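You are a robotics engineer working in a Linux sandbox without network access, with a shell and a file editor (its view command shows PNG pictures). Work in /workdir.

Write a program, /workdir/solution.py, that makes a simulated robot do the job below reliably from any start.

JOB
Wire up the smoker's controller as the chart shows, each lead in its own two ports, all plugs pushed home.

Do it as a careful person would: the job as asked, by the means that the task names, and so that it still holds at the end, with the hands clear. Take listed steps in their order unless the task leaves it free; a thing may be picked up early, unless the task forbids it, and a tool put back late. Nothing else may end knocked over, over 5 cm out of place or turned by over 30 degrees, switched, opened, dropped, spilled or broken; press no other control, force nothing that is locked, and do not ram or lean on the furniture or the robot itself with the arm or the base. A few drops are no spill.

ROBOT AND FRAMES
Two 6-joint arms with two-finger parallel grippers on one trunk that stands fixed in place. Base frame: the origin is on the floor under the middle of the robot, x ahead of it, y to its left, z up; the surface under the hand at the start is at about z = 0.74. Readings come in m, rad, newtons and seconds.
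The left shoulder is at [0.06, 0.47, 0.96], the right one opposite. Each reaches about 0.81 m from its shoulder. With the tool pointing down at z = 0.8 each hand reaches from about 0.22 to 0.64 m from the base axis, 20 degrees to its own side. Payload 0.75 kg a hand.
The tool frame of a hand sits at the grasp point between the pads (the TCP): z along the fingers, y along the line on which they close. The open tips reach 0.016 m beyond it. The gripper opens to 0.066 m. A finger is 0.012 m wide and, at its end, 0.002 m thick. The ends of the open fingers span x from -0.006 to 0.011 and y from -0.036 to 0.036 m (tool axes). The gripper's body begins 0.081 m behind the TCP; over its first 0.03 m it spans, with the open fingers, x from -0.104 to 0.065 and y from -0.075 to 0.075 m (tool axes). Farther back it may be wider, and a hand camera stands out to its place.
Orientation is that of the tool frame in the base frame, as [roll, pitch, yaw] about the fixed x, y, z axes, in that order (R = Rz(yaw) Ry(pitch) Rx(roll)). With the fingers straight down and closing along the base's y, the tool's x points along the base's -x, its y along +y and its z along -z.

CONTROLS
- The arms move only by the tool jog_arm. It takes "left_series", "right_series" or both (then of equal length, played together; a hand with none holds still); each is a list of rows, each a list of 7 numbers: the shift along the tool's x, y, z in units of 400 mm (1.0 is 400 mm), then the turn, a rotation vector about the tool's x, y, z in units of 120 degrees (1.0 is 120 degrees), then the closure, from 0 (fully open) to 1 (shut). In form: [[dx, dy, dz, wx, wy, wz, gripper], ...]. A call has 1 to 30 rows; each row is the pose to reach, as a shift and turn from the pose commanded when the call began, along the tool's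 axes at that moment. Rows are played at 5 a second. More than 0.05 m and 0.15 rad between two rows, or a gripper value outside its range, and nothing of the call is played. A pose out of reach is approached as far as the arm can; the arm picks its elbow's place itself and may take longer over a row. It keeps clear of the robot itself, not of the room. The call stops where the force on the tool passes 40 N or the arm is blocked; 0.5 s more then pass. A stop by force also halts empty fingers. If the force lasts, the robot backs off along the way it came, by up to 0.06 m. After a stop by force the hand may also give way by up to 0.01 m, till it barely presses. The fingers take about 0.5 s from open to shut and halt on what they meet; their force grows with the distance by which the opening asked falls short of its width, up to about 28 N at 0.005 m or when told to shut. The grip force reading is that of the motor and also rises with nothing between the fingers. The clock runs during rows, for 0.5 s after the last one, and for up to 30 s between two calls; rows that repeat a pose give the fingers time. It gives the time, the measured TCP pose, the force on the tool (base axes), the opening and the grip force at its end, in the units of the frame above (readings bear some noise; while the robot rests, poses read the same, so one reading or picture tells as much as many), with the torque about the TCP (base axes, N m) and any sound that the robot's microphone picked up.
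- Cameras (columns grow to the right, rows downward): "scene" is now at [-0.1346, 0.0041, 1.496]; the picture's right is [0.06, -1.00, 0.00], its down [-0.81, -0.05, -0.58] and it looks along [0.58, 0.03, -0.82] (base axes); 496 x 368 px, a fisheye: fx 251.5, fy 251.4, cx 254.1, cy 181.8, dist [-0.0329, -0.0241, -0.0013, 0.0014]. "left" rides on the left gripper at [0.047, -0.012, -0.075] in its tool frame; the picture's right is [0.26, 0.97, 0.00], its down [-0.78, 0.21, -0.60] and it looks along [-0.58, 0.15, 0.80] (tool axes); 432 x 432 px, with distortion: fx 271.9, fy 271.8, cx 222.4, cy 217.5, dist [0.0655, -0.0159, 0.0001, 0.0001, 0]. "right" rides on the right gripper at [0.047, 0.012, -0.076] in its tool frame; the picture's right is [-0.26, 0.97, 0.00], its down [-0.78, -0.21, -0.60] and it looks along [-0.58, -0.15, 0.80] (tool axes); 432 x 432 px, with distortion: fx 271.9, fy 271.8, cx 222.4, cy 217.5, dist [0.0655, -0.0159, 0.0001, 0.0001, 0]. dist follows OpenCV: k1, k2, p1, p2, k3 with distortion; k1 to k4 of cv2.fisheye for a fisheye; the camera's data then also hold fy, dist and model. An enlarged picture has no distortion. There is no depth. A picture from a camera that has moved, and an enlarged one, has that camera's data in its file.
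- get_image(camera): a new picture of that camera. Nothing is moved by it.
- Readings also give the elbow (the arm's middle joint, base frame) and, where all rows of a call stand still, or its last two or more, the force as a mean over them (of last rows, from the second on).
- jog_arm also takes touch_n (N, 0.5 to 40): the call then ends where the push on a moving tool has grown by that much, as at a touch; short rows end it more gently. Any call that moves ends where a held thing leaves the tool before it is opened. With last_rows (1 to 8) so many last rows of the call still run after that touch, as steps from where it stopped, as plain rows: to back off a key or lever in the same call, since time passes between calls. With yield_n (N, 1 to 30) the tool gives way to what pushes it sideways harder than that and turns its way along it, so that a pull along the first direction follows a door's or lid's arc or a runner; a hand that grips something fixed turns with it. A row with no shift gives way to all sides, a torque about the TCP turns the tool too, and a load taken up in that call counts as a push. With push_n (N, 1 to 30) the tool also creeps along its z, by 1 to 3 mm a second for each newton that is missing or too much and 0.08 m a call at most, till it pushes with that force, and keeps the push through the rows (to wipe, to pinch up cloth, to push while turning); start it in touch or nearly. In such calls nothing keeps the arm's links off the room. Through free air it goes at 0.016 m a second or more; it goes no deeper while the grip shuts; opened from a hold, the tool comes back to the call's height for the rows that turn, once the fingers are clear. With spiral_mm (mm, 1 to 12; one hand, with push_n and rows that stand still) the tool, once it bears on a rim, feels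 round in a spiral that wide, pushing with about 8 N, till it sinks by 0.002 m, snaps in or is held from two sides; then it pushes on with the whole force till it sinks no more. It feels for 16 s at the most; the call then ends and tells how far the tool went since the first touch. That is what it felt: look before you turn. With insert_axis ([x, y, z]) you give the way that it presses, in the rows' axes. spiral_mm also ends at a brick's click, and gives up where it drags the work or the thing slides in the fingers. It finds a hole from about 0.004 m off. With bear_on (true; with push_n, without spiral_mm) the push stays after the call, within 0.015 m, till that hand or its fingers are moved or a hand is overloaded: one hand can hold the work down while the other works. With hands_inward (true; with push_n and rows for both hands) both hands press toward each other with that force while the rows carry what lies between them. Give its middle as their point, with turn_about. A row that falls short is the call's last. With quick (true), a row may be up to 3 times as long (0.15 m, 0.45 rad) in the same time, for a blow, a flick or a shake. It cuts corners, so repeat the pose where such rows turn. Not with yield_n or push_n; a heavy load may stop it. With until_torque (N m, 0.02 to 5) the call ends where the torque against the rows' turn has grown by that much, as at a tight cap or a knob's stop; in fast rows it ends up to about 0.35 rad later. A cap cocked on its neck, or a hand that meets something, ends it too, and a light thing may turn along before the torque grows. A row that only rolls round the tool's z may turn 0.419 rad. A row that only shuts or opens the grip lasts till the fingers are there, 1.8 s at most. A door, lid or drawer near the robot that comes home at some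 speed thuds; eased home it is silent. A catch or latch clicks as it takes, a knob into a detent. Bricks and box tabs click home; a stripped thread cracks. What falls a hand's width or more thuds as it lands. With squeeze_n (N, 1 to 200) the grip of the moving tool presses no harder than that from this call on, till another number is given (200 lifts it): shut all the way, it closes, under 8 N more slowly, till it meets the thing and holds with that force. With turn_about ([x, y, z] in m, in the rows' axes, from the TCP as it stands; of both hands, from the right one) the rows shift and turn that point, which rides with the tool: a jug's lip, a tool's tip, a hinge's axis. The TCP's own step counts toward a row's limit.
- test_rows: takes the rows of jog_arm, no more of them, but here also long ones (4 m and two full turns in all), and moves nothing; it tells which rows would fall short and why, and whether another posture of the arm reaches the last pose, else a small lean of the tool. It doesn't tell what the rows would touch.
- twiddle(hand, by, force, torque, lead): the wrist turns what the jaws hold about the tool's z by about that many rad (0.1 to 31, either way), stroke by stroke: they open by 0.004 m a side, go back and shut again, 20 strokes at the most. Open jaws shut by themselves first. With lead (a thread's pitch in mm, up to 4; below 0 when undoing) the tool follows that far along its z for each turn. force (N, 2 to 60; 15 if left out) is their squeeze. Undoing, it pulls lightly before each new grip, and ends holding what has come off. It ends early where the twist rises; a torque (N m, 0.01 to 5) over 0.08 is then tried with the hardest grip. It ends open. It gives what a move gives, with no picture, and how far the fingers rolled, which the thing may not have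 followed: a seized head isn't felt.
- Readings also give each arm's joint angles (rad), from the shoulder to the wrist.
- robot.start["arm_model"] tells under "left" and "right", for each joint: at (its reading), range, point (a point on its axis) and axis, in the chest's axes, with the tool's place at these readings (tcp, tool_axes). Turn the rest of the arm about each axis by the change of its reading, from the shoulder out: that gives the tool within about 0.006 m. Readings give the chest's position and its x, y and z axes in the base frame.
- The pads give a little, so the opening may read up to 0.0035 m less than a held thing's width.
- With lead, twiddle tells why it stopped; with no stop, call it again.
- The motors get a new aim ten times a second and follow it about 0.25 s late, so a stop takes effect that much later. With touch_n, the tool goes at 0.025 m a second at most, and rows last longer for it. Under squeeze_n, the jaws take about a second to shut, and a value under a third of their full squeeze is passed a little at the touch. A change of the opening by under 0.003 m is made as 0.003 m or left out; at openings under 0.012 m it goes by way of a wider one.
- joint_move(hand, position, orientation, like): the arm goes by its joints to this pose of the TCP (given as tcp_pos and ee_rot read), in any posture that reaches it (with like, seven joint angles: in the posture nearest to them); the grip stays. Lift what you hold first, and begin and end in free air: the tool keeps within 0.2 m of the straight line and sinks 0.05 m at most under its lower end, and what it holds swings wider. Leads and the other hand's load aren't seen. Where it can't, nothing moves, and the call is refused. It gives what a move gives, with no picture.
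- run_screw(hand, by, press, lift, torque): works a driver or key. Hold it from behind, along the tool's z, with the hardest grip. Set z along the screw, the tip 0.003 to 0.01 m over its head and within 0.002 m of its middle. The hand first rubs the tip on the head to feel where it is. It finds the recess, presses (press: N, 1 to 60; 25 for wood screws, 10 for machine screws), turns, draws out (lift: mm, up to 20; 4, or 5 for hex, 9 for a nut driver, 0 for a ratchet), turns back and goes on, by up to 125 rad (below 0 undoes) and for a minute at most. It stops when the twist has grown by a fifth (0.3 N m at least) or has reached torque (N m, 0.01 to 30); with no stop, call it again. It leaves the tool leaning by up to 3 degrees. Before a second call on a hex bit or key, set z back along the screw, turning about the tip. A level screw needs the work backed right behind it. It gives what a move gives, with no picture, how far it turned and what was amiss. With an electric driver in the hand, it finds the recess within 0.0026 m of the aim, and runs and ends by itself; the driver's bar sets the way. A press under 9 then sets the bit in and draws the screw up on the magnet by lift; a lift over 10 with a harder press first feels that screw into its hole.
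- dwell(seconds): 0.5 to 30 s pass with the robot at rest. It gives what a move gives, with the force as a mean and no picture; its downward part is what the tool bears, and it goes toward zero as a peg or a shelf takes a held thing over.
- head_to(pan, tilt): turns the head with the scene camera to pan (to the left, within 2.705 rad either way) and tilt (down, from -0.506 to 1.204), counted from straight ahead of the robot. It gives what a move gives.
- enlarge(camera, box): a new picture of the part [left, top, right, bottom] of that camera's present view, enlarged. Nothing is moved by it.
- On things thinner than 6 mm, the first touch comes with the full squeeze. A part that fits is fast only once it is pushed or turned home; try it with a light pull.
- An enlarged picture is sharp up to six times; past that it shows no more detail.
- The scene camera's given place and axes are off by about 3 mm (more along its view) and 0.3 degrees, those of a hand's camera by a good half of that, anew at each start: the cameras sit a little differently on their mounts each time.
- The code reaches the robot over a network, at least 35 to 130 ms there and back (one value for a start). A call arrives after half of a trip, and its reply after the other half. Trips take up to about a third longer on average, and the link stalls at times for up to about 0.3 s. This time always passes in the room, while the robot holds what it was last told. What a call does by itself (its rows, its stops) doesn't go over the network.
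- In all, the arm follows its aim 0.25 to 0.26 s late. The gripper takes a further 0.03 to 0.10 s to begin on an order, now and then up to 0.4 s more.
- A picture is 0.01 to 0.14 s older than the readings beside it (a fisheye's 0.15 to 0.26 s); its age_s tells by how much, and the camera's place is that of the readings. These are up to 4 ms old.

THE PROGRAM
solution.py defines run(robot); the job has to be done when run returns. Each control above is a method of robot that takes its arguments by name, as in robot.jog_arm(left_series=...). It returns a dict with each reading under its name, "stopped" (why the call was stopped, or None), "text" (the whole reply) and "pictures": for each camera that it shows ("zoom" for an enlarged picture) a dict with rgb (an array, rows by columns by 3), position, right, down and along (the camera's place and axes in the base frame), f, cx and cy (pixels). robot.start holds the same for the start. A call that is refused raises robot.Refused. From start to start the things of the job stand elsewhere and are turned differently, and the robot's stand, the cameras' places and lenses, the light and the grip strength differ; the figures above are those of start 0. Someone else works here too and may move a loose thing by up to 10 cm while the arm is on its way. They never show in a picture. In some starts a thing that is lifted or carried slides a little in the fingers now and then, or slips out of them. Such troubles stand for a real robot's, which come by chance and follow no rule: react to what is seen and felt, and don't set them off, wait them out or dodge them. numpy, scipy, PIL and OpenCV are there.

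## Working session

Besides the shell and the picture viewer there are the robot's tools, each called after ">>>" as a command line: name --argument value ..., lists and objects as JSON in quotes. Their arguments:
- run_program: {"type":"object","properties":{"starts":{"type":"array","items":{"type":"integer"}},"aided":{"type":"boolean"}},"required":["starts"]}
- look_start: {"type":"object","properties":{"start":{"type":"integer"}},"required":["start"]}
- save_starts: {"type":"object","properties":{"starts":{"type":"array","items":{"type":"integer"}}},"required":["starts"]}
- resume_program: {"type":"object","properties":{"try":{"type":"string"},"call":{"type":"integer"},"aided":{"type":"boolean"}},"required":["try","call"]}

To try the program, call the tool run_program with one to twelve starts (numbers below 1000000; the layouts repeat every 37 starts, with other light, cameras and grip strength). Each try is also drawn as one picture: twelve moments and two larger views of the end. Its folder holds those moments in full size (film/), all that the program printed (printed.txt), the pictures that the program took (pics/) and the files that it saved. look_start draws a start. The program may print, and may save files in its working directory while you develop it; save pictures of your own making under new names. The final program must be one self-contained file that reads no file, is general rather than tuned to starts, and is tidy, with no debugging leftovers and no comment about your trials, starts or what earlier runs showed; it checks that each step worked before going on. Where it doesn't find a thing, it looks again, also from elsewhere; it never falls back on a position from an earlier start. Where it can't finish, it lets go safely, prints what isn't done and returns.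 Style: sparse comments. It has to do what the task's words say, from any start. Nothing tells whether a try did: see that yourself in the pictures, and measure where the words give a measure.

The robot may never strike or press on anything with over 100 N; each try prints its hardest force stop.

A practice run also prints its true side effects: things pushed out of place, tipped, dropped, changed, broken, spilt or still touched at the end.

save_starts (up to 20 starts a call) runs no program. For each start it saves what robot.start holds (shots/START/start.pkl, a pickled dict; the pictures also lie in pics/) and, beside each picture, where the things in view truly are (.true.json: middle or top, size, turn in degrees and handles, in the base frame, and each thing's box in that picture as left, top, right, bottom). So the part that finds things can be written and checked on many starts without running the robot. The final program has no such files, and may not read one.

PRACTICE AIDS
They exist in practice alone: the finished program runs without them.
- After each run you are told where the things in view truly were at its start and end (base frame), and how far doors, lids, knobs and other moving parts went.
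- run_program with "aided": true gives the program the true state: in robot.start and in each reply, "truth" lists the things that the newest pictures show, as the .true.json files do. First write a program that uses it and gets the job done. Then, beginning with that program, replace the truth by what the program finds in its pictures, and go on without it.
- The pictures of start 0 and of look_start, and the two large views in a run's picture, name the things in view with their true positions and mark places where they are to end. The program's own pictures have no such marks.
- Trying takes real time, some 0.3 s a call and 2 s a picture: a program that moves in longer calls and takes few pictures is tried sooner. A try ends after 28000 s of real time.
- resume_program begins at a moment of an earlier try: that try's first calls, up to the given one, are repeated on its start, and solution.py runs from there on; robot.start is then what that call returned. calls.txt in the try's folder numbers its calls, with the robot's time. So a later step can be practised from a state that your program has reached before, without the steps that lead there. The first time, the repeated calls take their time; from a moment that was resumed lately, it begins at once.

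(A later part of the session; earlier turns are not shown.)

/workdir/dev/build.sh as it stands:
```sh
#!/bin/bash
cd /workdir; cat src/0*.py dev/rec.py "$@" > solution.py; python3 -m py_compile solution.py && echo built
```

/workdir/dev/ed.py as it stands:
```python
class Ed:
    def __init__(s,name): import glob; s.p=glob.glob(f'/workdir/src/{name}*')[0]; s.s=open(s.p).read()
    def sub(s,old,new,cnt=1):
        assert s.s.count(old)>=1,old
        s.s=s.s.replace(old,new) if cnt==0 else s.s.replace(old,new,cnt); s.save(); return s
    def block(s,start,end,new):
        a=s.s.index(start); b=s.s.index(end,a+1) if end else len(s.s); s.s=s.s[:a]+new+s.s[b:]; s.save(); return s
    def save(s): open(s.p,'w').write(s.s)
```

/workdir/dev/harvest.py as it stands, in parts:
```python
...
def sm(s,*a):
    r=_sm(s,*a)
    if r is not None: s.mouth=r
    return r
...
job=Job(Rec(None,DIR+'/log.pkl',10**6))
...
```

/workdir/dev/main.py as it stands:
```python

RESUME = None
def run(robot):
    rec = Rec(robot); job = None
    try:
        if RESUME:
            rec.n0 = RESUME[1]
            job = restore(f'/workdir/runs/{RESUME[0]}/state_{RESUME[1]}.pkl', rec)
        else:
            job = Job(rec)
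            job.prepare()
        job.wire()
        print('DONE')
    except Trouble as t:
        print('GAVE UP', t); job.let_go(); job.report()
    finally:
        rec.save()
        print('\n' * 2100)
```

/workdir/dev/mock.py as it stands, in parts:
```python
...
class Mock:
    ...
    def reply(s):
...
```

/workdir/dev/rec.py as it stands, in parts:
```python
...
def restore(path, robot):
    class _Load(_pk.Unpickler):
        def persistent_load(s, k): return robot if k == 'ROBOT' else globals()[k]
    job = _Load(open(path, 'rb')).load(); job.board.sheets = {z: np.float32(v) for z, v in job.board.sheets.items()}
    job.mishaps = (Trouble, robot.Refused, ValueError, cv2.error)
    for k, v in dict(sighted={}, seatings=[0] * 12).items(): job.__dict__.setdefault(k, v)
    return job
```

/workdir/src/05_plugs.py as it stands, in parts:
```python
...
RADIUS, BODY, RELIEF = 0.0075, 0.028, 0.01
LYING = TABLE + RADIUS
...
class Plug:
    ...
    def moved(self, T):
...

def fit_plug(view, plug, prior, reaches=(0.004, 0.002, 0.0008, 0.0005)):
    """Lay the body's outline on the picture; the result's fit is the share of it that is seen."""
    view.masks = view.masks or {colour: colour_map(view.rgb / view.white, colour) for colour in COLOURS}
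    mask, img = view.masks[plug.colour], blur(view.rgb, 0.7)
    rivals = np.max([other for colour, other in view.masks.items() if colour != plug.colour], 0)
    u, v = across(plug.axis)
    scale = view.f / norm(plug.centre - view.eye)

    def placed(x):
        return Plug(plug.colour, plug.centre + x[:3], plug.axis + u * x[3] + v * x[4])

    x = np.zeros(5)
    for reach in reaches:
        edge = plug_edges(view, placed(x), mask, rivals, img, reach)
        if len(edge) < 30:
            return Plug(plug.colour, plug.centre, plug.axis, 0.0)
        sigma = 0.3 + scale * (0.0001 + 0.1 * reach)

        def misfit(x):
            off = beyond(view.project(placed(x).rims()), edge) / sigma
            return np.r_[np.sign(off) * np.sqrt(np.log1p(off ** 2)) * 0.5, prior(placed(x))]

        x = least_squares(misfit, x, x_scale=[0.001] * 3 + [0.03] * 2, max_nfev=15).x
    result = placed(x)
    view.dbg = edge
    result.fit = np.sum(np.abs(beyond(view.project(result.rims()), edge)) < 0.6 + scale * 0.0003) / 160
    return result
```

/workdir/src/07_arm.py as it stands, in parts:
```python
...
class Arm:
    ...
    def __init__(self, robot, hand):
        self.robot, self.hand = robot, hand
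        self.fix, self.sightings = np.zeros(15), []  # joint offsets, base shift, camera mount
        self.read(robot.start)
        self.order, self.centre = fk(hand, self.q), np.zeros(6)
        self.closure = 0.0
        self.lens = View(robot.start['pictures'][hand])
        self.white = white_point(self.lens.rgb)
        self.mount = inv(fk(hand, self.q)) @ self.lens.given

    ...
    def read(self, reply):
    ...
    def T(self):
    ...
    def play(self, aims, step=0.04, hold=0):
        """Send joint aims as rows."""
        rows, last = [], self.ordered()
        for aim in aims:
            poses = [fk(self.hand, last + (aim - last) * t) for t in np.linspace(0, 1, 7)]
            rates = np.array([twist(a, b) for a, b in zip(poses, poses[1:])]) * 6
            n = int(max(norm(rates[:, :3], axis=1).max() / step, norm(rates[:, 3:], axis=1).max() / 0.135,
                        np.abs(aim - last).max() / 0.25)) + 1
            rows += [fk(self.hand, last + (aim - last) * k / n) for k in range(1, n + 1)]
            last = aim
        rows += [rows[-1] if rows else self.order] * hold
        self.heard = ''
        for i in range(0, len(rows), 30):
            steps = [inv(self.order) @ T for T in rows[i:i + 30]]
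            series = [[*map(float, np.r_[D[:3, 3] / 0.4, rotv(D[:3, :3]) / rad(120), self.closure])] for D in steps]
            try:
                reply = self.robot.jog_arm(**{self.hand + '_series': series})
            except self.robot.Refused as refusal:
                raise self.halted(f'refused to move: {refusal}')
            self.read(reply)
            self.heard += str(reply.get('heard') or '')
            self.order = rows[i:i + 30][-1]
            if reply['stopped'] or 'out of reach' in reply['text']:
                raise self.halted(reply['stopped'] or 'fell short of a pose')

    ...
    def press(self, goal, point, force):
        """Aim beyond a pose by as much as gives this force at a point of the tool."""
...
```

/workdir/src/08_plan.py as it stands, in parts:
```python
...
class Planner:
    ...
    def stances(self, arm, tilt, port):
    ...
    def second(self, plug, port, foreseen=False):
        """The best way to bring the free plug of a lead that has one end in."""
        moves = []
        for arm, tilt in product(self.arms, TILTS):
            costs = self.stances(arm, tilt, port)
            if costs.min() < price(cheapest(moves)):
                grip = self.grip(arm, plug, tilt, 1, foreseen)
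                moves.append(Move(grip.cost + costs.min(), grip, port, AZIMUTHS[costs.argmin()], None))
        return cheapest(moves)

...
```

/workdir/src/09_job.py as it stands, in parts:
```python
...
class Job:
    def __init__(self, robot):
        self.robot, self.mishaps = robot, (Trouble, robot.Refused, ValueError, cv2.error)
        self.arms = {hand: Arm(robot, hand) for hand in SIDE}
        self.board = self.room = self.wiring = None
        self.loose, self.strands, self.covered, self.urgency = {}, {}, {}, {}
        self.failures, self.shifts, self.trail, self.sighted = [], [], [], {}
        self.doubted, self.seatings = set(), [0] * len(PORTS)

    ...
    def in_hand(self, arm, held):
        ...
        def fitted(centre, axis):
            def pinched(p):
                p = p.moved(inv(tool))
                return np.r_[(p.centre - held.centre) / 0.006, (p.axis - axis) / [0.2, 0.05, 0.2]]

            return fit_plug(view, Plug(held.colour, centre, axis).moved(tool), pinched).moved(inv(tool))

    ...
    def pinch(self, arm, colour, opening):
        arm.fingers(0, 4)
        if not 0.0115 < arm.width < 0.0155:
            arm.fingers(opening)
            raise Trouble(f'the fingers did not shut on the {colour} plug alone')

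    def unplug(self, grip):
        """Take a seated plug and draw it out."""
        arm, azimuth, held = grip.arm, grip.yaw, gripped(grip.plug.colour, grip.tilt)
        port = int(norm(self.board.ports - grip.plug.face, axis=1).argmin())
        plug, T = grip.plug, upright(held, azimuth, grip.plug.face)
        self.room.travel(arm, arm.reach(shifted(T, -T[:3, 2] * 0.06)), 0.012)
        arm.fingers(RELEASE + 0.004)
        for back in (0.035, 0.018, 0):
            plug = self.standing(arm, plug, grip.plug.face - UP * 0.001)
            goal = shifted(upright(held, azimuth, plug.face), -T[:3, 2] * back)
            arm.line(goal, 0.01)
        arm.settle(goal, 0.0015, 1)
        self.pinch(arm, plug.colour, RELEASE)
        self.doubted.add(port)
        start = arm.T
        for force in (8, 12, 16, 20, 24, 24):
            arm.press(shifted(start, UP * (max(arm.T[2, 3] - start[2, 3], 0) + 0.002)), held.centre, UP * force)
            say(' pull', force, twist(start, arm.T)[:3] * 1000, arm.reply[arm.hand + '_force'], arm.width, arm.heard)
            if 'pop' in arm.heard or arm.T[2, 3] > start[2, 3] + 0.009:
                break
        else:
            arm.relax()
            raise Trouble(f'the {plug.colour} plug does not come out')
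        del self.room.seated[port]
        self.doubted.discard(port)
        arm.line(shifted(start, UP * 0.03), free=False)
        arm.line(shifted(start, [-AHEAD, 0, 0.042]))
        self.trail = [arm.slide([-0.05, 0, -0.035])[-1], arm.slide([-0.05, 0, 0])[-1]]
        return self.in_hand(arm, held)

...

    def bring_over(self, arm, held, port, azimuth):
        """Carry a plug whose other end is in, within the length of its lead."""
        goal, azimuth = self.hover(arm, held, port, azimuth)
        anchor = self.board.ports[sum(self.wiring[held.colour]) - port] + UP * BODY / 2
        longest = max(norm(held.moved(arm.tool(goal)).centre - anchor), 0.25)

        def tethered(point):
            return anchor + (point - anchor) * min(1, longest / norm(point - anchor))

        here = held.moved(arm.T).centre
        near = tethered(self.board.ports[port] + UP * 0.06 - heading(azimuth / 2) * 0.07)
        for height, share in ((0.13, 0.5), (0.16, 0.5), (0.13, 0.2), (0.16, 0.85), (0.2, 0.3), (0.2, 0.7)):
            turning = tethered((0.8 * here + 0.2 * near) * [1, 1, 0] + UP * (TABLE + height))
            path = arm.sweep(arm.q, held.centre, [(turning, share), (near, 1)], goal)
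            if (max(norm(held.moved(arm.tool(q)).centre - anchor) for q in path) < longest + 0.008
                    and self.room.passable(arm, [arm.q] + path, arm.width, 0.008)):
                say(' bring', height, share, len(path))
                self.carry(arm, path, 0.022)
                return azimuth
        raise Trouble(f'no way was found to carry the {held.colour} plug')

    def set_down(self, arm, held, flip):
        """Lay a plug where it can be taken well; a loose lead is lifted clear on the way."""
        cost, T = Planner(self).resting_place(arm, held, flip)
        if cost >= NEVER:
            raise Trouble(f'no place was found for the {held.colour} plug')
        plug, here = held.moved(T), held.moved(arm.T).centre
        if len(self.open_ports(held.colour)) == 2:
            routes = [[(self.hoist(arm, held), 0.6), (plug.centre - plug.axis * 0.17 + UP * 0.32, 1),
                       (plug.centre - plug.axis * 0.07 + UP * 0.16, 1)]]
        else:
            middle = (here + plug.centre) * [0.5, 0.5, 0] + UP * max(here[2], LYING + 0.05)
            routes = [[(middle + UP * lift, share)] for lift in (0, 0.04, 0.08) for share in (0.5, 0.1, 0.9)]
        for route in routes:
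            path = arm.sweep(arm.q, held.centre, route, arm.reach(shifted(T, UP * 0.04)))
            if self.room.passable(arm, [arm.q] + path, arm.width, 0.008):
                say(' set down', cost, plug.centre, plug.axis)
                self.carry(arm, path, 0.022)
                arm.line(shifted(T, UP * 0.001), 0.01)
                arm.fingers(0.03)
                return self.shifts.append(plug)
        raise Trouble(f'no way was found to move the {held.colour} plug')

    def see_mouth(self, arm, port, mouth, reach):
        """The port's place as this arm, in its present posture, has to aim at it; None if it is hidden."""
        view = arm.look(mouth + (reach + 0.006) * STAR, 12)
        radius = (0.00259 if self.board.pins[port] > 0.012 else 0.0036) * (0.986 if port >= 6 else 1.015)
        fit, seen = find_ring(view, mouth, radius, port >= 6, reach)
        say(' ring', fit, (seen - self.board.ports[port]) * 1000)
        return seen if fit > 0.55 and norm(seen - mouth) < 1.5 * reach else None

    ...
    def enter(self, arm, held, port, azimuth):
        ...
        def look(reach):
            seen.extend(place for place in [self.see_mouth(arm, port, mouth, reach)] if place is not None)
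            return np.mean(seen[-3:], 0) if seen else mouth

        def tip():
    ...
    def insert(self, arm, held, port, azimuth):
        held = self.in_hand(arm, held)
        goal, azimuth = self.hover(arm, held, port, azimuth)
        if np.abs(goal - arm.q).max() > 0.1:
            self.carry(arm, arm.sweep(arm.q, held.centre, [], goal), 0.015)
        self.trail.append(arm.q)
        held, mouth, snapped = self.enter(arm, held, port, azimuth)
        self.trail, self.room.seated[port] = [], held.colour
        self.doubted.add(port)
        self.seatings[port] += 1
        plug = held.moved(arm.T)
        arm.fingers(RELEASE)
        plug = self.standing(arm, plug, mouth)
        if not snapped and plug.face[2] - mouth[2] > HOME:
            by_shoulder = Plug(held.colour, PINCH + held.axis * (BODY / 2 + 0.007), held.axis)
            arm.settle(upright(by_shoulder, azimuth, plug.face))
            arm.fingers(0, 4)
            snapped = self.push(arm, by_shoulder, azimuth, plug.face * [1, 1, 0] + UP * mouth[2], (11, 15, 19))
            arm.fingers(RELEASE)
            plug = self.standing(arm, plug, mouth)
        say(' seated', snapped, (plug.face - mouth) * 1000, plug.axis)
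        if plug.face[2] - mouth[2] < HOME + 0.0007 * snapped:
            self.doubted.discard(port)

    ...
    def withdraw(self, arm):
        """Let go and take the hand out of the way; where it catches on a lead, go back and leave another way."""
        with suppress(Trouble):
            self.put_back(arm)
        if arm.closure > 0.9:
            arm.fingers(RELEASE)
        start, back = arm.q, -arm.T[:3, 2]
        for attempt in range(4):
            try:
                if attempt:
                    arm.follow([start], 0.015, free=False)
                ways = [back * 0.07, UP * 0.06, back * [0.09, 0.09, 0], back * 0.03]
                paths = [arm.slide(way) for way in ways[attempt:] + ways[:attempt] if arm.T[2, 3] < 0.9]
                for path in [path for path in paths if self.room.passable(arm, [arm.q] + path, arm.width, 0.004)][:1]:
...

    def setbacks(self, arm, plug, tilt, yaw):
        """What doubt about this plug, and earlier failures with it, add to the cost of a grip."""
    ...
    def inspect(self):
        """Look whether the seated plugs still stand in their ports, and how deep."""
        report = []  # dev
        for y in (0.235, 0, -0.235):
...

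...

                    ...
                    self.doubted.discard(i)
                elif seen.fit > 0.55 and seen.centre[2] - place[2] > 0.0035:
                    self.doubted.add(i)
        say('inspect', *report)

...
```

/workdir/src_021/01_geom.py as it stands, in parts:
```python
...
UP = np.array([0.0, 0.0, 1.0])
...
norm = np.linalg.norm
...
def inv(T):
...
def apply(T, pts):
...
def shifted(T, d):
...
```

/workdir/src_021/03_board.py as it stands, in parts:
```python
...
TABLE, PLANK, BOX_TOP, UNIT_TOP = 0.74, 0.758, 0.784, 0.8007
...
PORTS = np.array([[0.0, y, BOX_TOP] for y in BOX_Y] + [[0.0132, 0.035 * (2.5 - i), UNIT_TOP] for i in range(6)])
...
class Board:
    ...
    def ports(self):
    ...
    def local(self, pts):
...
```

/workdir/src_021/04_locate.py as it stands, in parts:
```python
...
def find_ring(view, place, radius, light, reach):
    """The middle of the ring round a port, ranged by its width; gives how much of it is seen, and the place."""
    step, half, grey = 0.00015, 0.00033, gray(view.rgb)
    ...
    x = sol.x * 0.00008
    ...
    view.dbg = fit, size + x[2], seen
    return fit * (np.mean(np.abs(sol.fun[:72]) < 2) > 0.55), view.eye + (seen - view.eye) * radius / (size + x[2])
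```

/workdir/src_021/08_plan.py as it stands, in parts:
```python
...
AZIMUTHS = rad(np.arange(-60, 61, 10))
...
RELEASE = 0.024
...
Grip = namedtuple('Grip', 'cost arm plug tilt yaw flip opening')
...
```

View /workdir/pics/m.png

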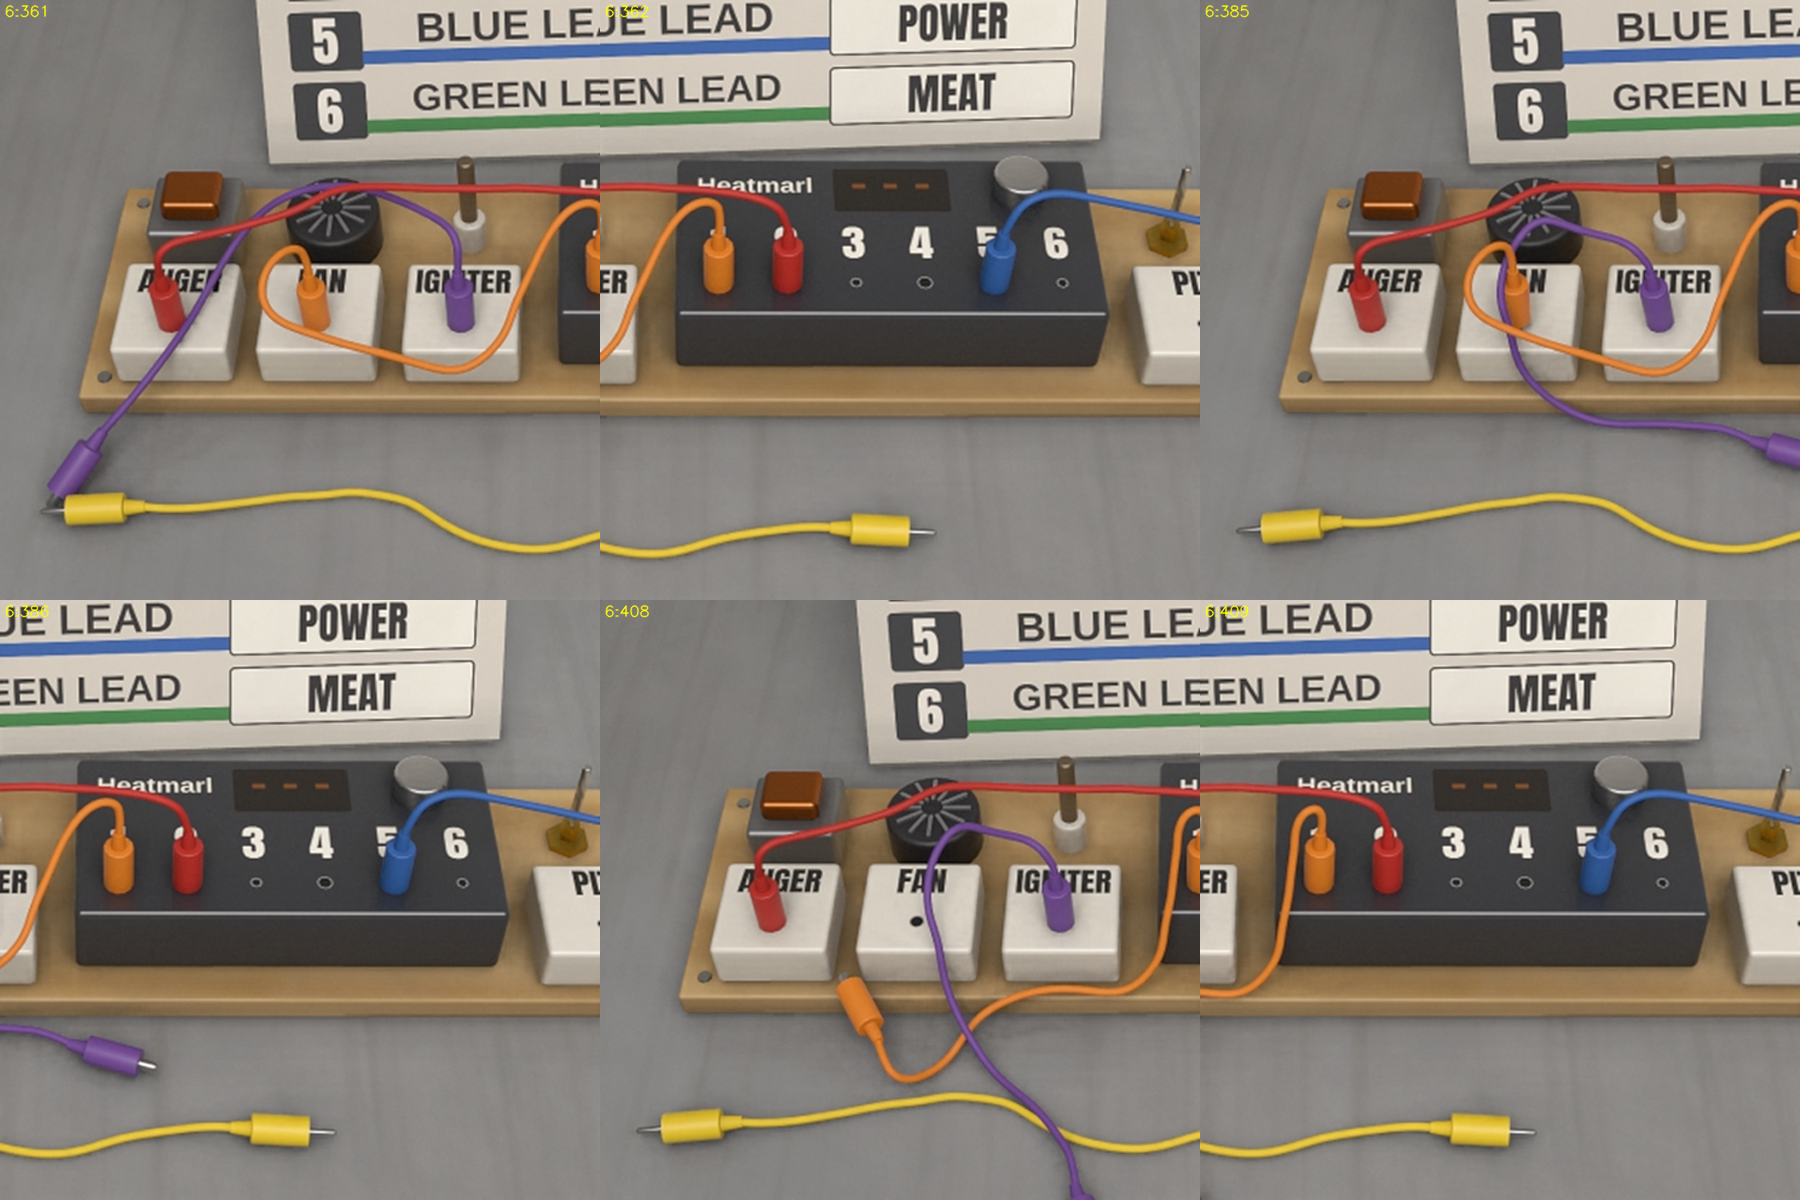

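```bash
cd /workdir; cat > dev/t.py <<'E'
exec(open('/workdir/dev/ed.py').read())
e=Ed('05')
e.sub("def fit_plug(view, plug, prior, reaches=(0.004, 0.002, 0.0008, 0.0005)):","def fit_plug(view, plug, prior, reaches=(0.004, 0.002, 0.0008, 0.0005), among_leads=True):")
e.sub("if colour != plug.colour], 0)\n    u, v","if colour != plug.colour], 0) * among_leads\n    u, v")
e=Ed('04')
e.sub('''"""The middle of the ring round a port, ranged by its width; gives how much of it is seen, and the place."""''','''"""How much of the ring round a port is seen, and its middle; a whole ring is ranged by its width."""''')
e.sub("view.eye + (seen - view.eye) * radius / (size + x[2])","view.eye + (seen - view.eye) * (radius / (size + x[2]) if fit > 0.8 else 1)")
e=Ed('07')
e.sub("        self.closure = 0.0\n","        self.closure, self.heard, self.upset = 0.0, '', False\n")
e.sub("            self.order = rows[i:i + 30][-1]\n","            self.upset |= 'pop' in self.heard or bool(reply['stopped'])\n            self.order = rows[i:i + 30][-1]\n")
e=Ed('09')
e.sub("moved(tool), pinched).moved(inv(tool))","moved(tool), pinched, among_leads=False).moved(inv(tool))")
e.sub("if not 0.0115 < arm.width < 0.0155:","if not 0.0115 < arm.width < 0.0149:")
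e.sub('''            arm.press(shifted(start, UP * (max(arm.T[2, 3] - start[2, 3], 0) + 0.002)), held.centre, UP * force)
''','''            with suppress(Trouble):  # the jerk as it comes out may end the call
                arm.press(shifted(start, UP * (max(arm.T[2, 3] - start[2, 3], 0) + 0.002)), held.centre, UP * force)
''')
e.sub("for force in (8, 12, 16, 20, 24, 24):","for force in (8, 11, 14, 17, 20, 24):")
e.sub('''        """The port's place as this arm, in its present posture, has to aim at it; None if it is hidden."""''','''        """The port's place as this arm, in its present posture, has to aim at it, and the weight of that sighting."""''')
e.sub("return seen if fit > 0.55 and norm(seen - mouth) < 1.5 * reach else None","return [(seen, fit ** 8)] if fit > 0.55 and norm(seen - mouth) < 1.5 * reach else []")
e.sub('''            seen.extend(place for place in [self.see_mouth(arm, port, mouth, reach)] if place is not None)
            return np.mean(seen[-3:], 0) if seen else mouth
''','''            seen.extend(self.see_mouth(arm, port, mouth, reach))
            return np.average([place for place, _ in seen[-3:]], 0, [weight for _, weight in seen[-3:]]) if seen else mouth
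''')
e.sub("ways = [back * 0.07, UP * 0.06, back * [0.09, 0.09, 0], back * 0.03]","ways = [back * 0.11, back * 0.07, UP * 0.06, back * [0.09, 0.09, 0], back * 0.03]")
e.sub("for attempt in range(4):","for attempt in (0, 2, 3, 4):")
e.sub("self.doubted, self.seatings = set(), [0] * len(PORTS)","self.doubted, self.seatings, self.heights = set(), [0] * len(PORTS), {}")
e.sub("        self.seatings[port] += 1\n","        self.seatings[port] += 1\n        self.heights.pop(port, None)\n")
e.sub('''        """Look whether the seated plugs still stand in their ports, and how deep."""
''','''        """Look whether the seated plugs still stand in their ports, and how deep; more strictly after a jerk."""
        upset = any(arm.upset for arm in self.arms.values())
        for arm in self.arms.values():
            arm.upset = False
''')
e.sub('''                elif seen.fit > 0.55 and seen.centre[2] - place[2] > 0.0035:
                    self.doubted.add(i)
''','''                elif seen.fit > 0.55:
                    height = seen.centre[2] - place[2]
                    limit = min(self.heights.get(i, 1) + 0.0012, 0.0016) if upset else 0.002 if seen.fit > 0.65 else 0.0035
                    self.heights[i] = height
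                    if height > max(limit, 0.0005):
                        self.doubted.add(i)
''')
e=Ed('08')
e.sub('''            costs = self.stances(arm, tilt, port)
            plug, azimuth = Plug(colour, self.ports[port] + UP * BODY / 2, -UP), AZIMUTHS[costs.argmin()]
            grip = Grip(costs.min() + self.job.setbacks(arm, plug, tilt, azimuth), arm, plug, tilt, azimuth, 1, RELEASE)
''','''            plug = Plug(colour, self.ports[port] + UP * BODY / 2, -UP)
            costs = self.stances(arm, tilt, port) + [self.job.setbacks(arm, plug, tilt, azimuth) for azimuth in AZIMUTHS]
            grip = Grip(costs.min(), arm, plug, tilt, AZIMUTHS[costs.argmin()], 1, RELEASE)
''')
E
python3 dev/t.py; sed -i "s/dict(sighted={}, seatings=\[0\] \* 12).items(): job.__dict__.setdefault(k, v)/dict(sighted={}, seatings=[0] * 12, heights={}).items(): job.__dict__.setdefault(k, v)\n    for a in job.arms.values(): a.__dict__.setdefault('upset', False)/" dev/rec.py; sed -i 's/if r is not None: s.mouth=r/if r: s.mouth=r[0][0]/' dev/harvest.py; python3 dev/ev.py in_hand '021_*' | head; time python3 dev/virt.py 0,8 q; dev/sum.sh 021 3; grep -B12 -A3 "no way was found to carry" runs/021_start3/printed.txt | cut -c1-160 | head -60
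```

```text
== layout 0 [ 0.5057 -0.0404]
purple l cost 3.6 grip 0.1 port 2 [ 40.   0.  30. -30.] 1   lay None 30 0 0.17 30
purple l cost -6.2 grip 1.6 port 9 [ 24.  15. -30.   0.] 1   bring 0.13 0.5 34
orange r cost 1.1 grip 0.0 port 6 [ 32.   0.  20. -40.] 1   lay None 30 20 0.17 30
orange l cost -7.6 grip 0.4 port 1 [ 24. -15.   0.   0.] 1   bring 0.13 0.5 38
red    l cost 1.3 grip 0.8 port 0 [ 32. -15.  20. -40.] 1   lay 45 30 0 0.17 40
red    l cost -8.9 grip 0.1 port 7 [ 40.   0. -10.   0.] 1   bring 0.13 0.5 26
green  r cost 1.6 grip 0.1 port 11 [ 40.   0. -10.  50.] 1   lay None 30 0 0.17 30
green  r cost -8.7 grip 0.0 port 4 [32.  0.  0.  0.] 1   bring 0.13 0.5 40
blue   r cost 0.7 grip 0.1 port 5 [ 40.   0. -20.  40.] 1   lay 45 30 0 0.17 40
blue   r cost -6.1 grip 1.9 port 10 [ 24. -30.   0.   0.] 1   bring 0.13 0.5 30
yellow l cost 1.5 grip 0.5 port 8 [ 40.  15. -20.  40.] 1   lay None 30 -20 0.17 24
yellow r cost -8.0 grip 0.8 port 3 [32. 15.  0.  0.] 1   bring 0.13 0.5 38 16s
== layout 8 [0.4531 0.0082]
blue   r cost 2.0 grip 0.1 port 5 [ 40.   0. -20.  40.] 1   lay None 30 0 0.17 26
blue   r cost -7.3 grip 0.7 port 10 [ 24. -15.   0.   0.] 1   bring 0.13 0.5 28
orange r cost 1.8 grip 0.1 port 6 [ 40.   0.  30. -30.] 1   lay None 20 20 0.17 22
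orange l cost -7.7 grip 1.0 port 1 [ 32. -15.   0.   0.] 1   bring 0.13 0.5 38
red    l cost 0.8 grip 0.1 port 0 [ 40.   0.  20. -40.] 1   lay 45 30 0 0.17 35
red    l cost -8.5 grip 0.5 port 7 [ 40. -15.   0.   0.] 1   bring 0.13 0.5 26
green  r cost 2.4 grip 1.6 port 4 [ 40.  15. -40.  20.] 1   lay None 30 -20 0.17 34
green  r cost -8.5 grip 0.5 port 11 [40. 15.  0.  0.] 1   bring 0.13 0.5 28
yellow l cost 2.3 grip 0.0 port 8 [ 32.   0. -20.  40.] 1   lay None 30 0 0.17 24
yellow l cost -5.4 grip 1.9 port 3 [ 32.  30. -40.   0.] 1   bring 0.13 0.5 20
purple l cost 2.1 grip 1.7 port 2 [ 40. -30.  40. -20.] 1   lay None 45 0 0.17 36
purple l cost -7.3 grip 0.7 port 9 [ 24.   0. -10.   0.] 1   bring 0.13 0.5 28 18s== 021_start3
63 r gre 0.29,-0.41 p4 [40 0 -40 20]  L0.17. T-0.6
103 r gre 0.38,-0.35 p11 [32 -15 0 0] . T-0.4
143 r blu 0.32,-0.15 p5 [40 0 -20 40]  L0.17. T-0.4
180 r blu 0.45,-0.61 p10 [40 0 0 0] . T-0.0
215 l red 0.34,0.36 p0 [40 0 20 -40]  L0.17. T0.2
251 l red 0.43,0.36 p7 [32 15 -10 0] ... T0.3
314 l yel 0.44,0.41 p8 [40 0 -20 40]  L0.17. T-0.3
351 r yel 0.36,-0.21 p3 [24 15 0 0] . T0.2
386 r ora 0.40,-0.35 p6 [40 15 20 -30]  L0.17. T-0.3
423 l ora 0.38,0.23 p1 [24 0 0 0] . T0.3
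457 l pur 0.40,0.19 p2 [32 0 30 -30]  L0.17.. T-0.4
499 l pur 0.49,0.40 p9 [32 -15 -20 0]  !Trying again: no way was found to carry the purple plug.
523 l pur 0.49,0.40 p9 [24 -30 -20 0]  !Trying again: no way was found to carry the purple plug.
548 l pur 0.49,0.40 pNone [0 0 0 0] 
571 l pur 0.28,0.12 p9 [40 0 -20 0] .. T0.3 !DONE
 stands 0.8125 [ 1.6985 1.0531 -0.4004]
 seated True [ 1.6985 1.0531 -0.4004] [-0.0092 0.003 -1.  ]
MARK 493 t 700
inspect 0:0.56/1.0 1:0.74/0.2 2:0.80/1.3 11:0.64/-0.1 10:0.82/-0.3 7:0.86/0.7 8:0.86/-0.1 6:0.86/-0.2 4:0.69/-0.6 5:0.79/-0.4 3:0.79/-0.7
survey pur0:0.485/0.396/84/0.90
options pur:-6.6
MOVE 499 left purple [0.4852 0.396 ] port 9 [ 32. -15. -20.  0.] 1 
 sight 3 0.8562 [0.4833 0.3922 0.7526] [ 0.2484 0.933 -0.2603]
 sight 3 0.8875 [0.4838 0.3924 0.7516] [ 0.2493 0.935 -0.2524]
 sight 3 0.8875 [0.4835 0.3923 0.7521] [ 0.2499 0.9351 -0.2513]
 down [32. 0.] 0.034 [-0.1738 -0.2275 -1.1824] [ 9.4 -2.9 -7.5]
 in hand 1 0.7562 [ 4.3 1. 10.4] [-0.1 32.1] 0.0137
Trying again: no way was found to carry the purple plug.
MARK 517 t 730
inspect 0:0.60/1.0 1:0.73/0.3 2:0.79/1.1 11:0.64/-0.1 10:0.84/-0.3 7:0.86/0.7 8:0.86/-0.1 6:0.86/-0.2 4:0.68/-0.7 5:0.79/-0.4 3:0.79/-0.7
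survey pur0:0.485/0.396/84/0.90
options pur:-5.0
MOVE 523 left purple [0.4852 0.396 ] port 9 [ 24. -30. -20.  0.] 1 
 sight 3 0.875 [0.4829 0.3919 0.7533] [ 0.2433 0.9389 -0.2433]
 sight 3 0.8875 [0.483 0.3919 0.7527] [ 0.2458 0.9377 -0.2458]
 sight 3 0.8875 [0.483 0.3917 0.7519] [ 0.2511 0.9255 -0.2836]
 down [24. 0.] 0.034 [ 0.693 -0.1881 -0.3704] [-1.6 1.3 -6.7]
 in hand 1 0.7188 [ 4.3 0.9 10.5] [ 1.3 22.9] 0.0137
Trying again: no way was found to carry the purple plug.
MARK 542 t 760
inspect 0:0.57/1.0 1:0.72/0.2 2:0.78/1.1 11:0.64/-0.1 10:0.82/-0.4 7:0.86/0.8 8:0.86/-0.1 6:0.86/-0.2 4:0.69/-0.8 5:0.79/-0.4 3:0.79/-0.7
survey pur0:0.485/0.397/84/0.89
real	0m35.862s
user	0m35.928s
sys	0m0.120s
```

```bash
cd /workdir; cat > dev/t.py <<'E'
exec(open('/workdir/dev/ed.py').read())
e=Ed('09')
e.sub("            turning = tethered((0.8 * here + 0.2 * near) * [1, 1, 0] + UP * (TABLE + height))\n","            turning = tethered(self.in_front((0.8 * here + 0.2 * near) * [1, 1, 0] + UP * (TABLE + height)))\n")
e.sub("            middle = (here + plug.centre) * [0.5, 0.5, 0] + UP * max(here[2], LYING + 0.05)\n","            middle = self.in_front((here + plug.centre) * [0.5, 0.5, 0] + UP * max(here[2], LYING + 0.05))\n")
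e.sub("    def bring_over(self",'''    def in_front(self, point):
        return apply(self.board.T, np.minimum(self.board.local(point), [-0.1, 9, 9]))

    def bring_over(self''')
E
python3 dev/t.py; python3 dev/virt.py 3,5 q | cut -c1-120; dev/build.sh dev/main.py
```

```text
== layout 3 [ 0.4958 -0.0425]
green  r cost 1.0 grip 0.2 port 4 [ 40.   0. -40.  20.] 1   lay 45 45 0 0.17 40
green  r cost -4.4 grip 3.6 port 11 [24. 15.  0.  0.] 1   bring 0.13 0.5 34
blue   r cost 0.7 grip 0.1 port 5 [ 40.   0. -20.  40.] 1   lay None 30 0 0.17 24
blue   r cost -8.5 grip 0.5 port 10 [40. 15.  0.  0.] 1   bring 0.13 0.5 26
red    l cost 2.0 grip 0.1 port 0 [ 40.   0.  20. -40.] 1   lay 45 30 0 0.17 37
red    l cost -8.9 grip 0.1 port 7 [40.  0.  0.  0.] 1   bring 0.13 0.5 24
orange r cost 1.9 grip 0.5 port 6 [ 40.  15.  20. -30.] 1   lay None 45 0 0.17 27
orange l cost -6.5 grip 1.5 port 1 [24.  0.  0.  0.] 1   bring 0.13 0.5 36
purple l cost 1.8 grip 0.0 port 2 [ 32.   0.  20. -40.] 1   lay None 30 0 0.17 30
purple l cost -8.4 grip 0.0 port 2 [ 40.   0.  30. -30.] 1
built
Traceback (most recent call last):
  File "/workdir/dev/virt.py", line 43, in <module>
    try: job.wire()
         ~~~~~~~~^^
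  File "/workdir/src/09_job.py", line 601, in wire
    self.perform(move)
    ~~~~~~~~~~~~^^^^^^
  File "/workdir/dev/virt.py", line 35, in perform
    s.robot.n=0; Job.perform(s,m); s.strands[c]=np.zeros((0,3)); s.covered={k:0 for k in s.covered}
                 ~~~~~~~~~~~^^^^^
  File "/workdir/src/09_job.py", line 551, in perform
    held = self.unplug(move.grip) if seated else self.grasp(move.grip)
           ~~~~~~~~~~~^^^^^^^^^^^
  File "/workdir/src/09_job.py", line 242, in unplug
    plug = self.standing(arm, plug, grip.plug.face - UP * 0.001)
  File "/workdir/src/09_job.py", line 267, in standing
    view = arm.look(plug.rims(), 30)
  File "/workdir/src/07_arm.py", line 66, in look
    view = View(self.robot.enlarge(camera=self.hand, box=self.lens.box(pts, pad))['pictures']['zoom'])
                ^^^^^^^^^^^^^^^^^^
AttributeError: 'NoneType' object has no attribute 'enlarge'
```

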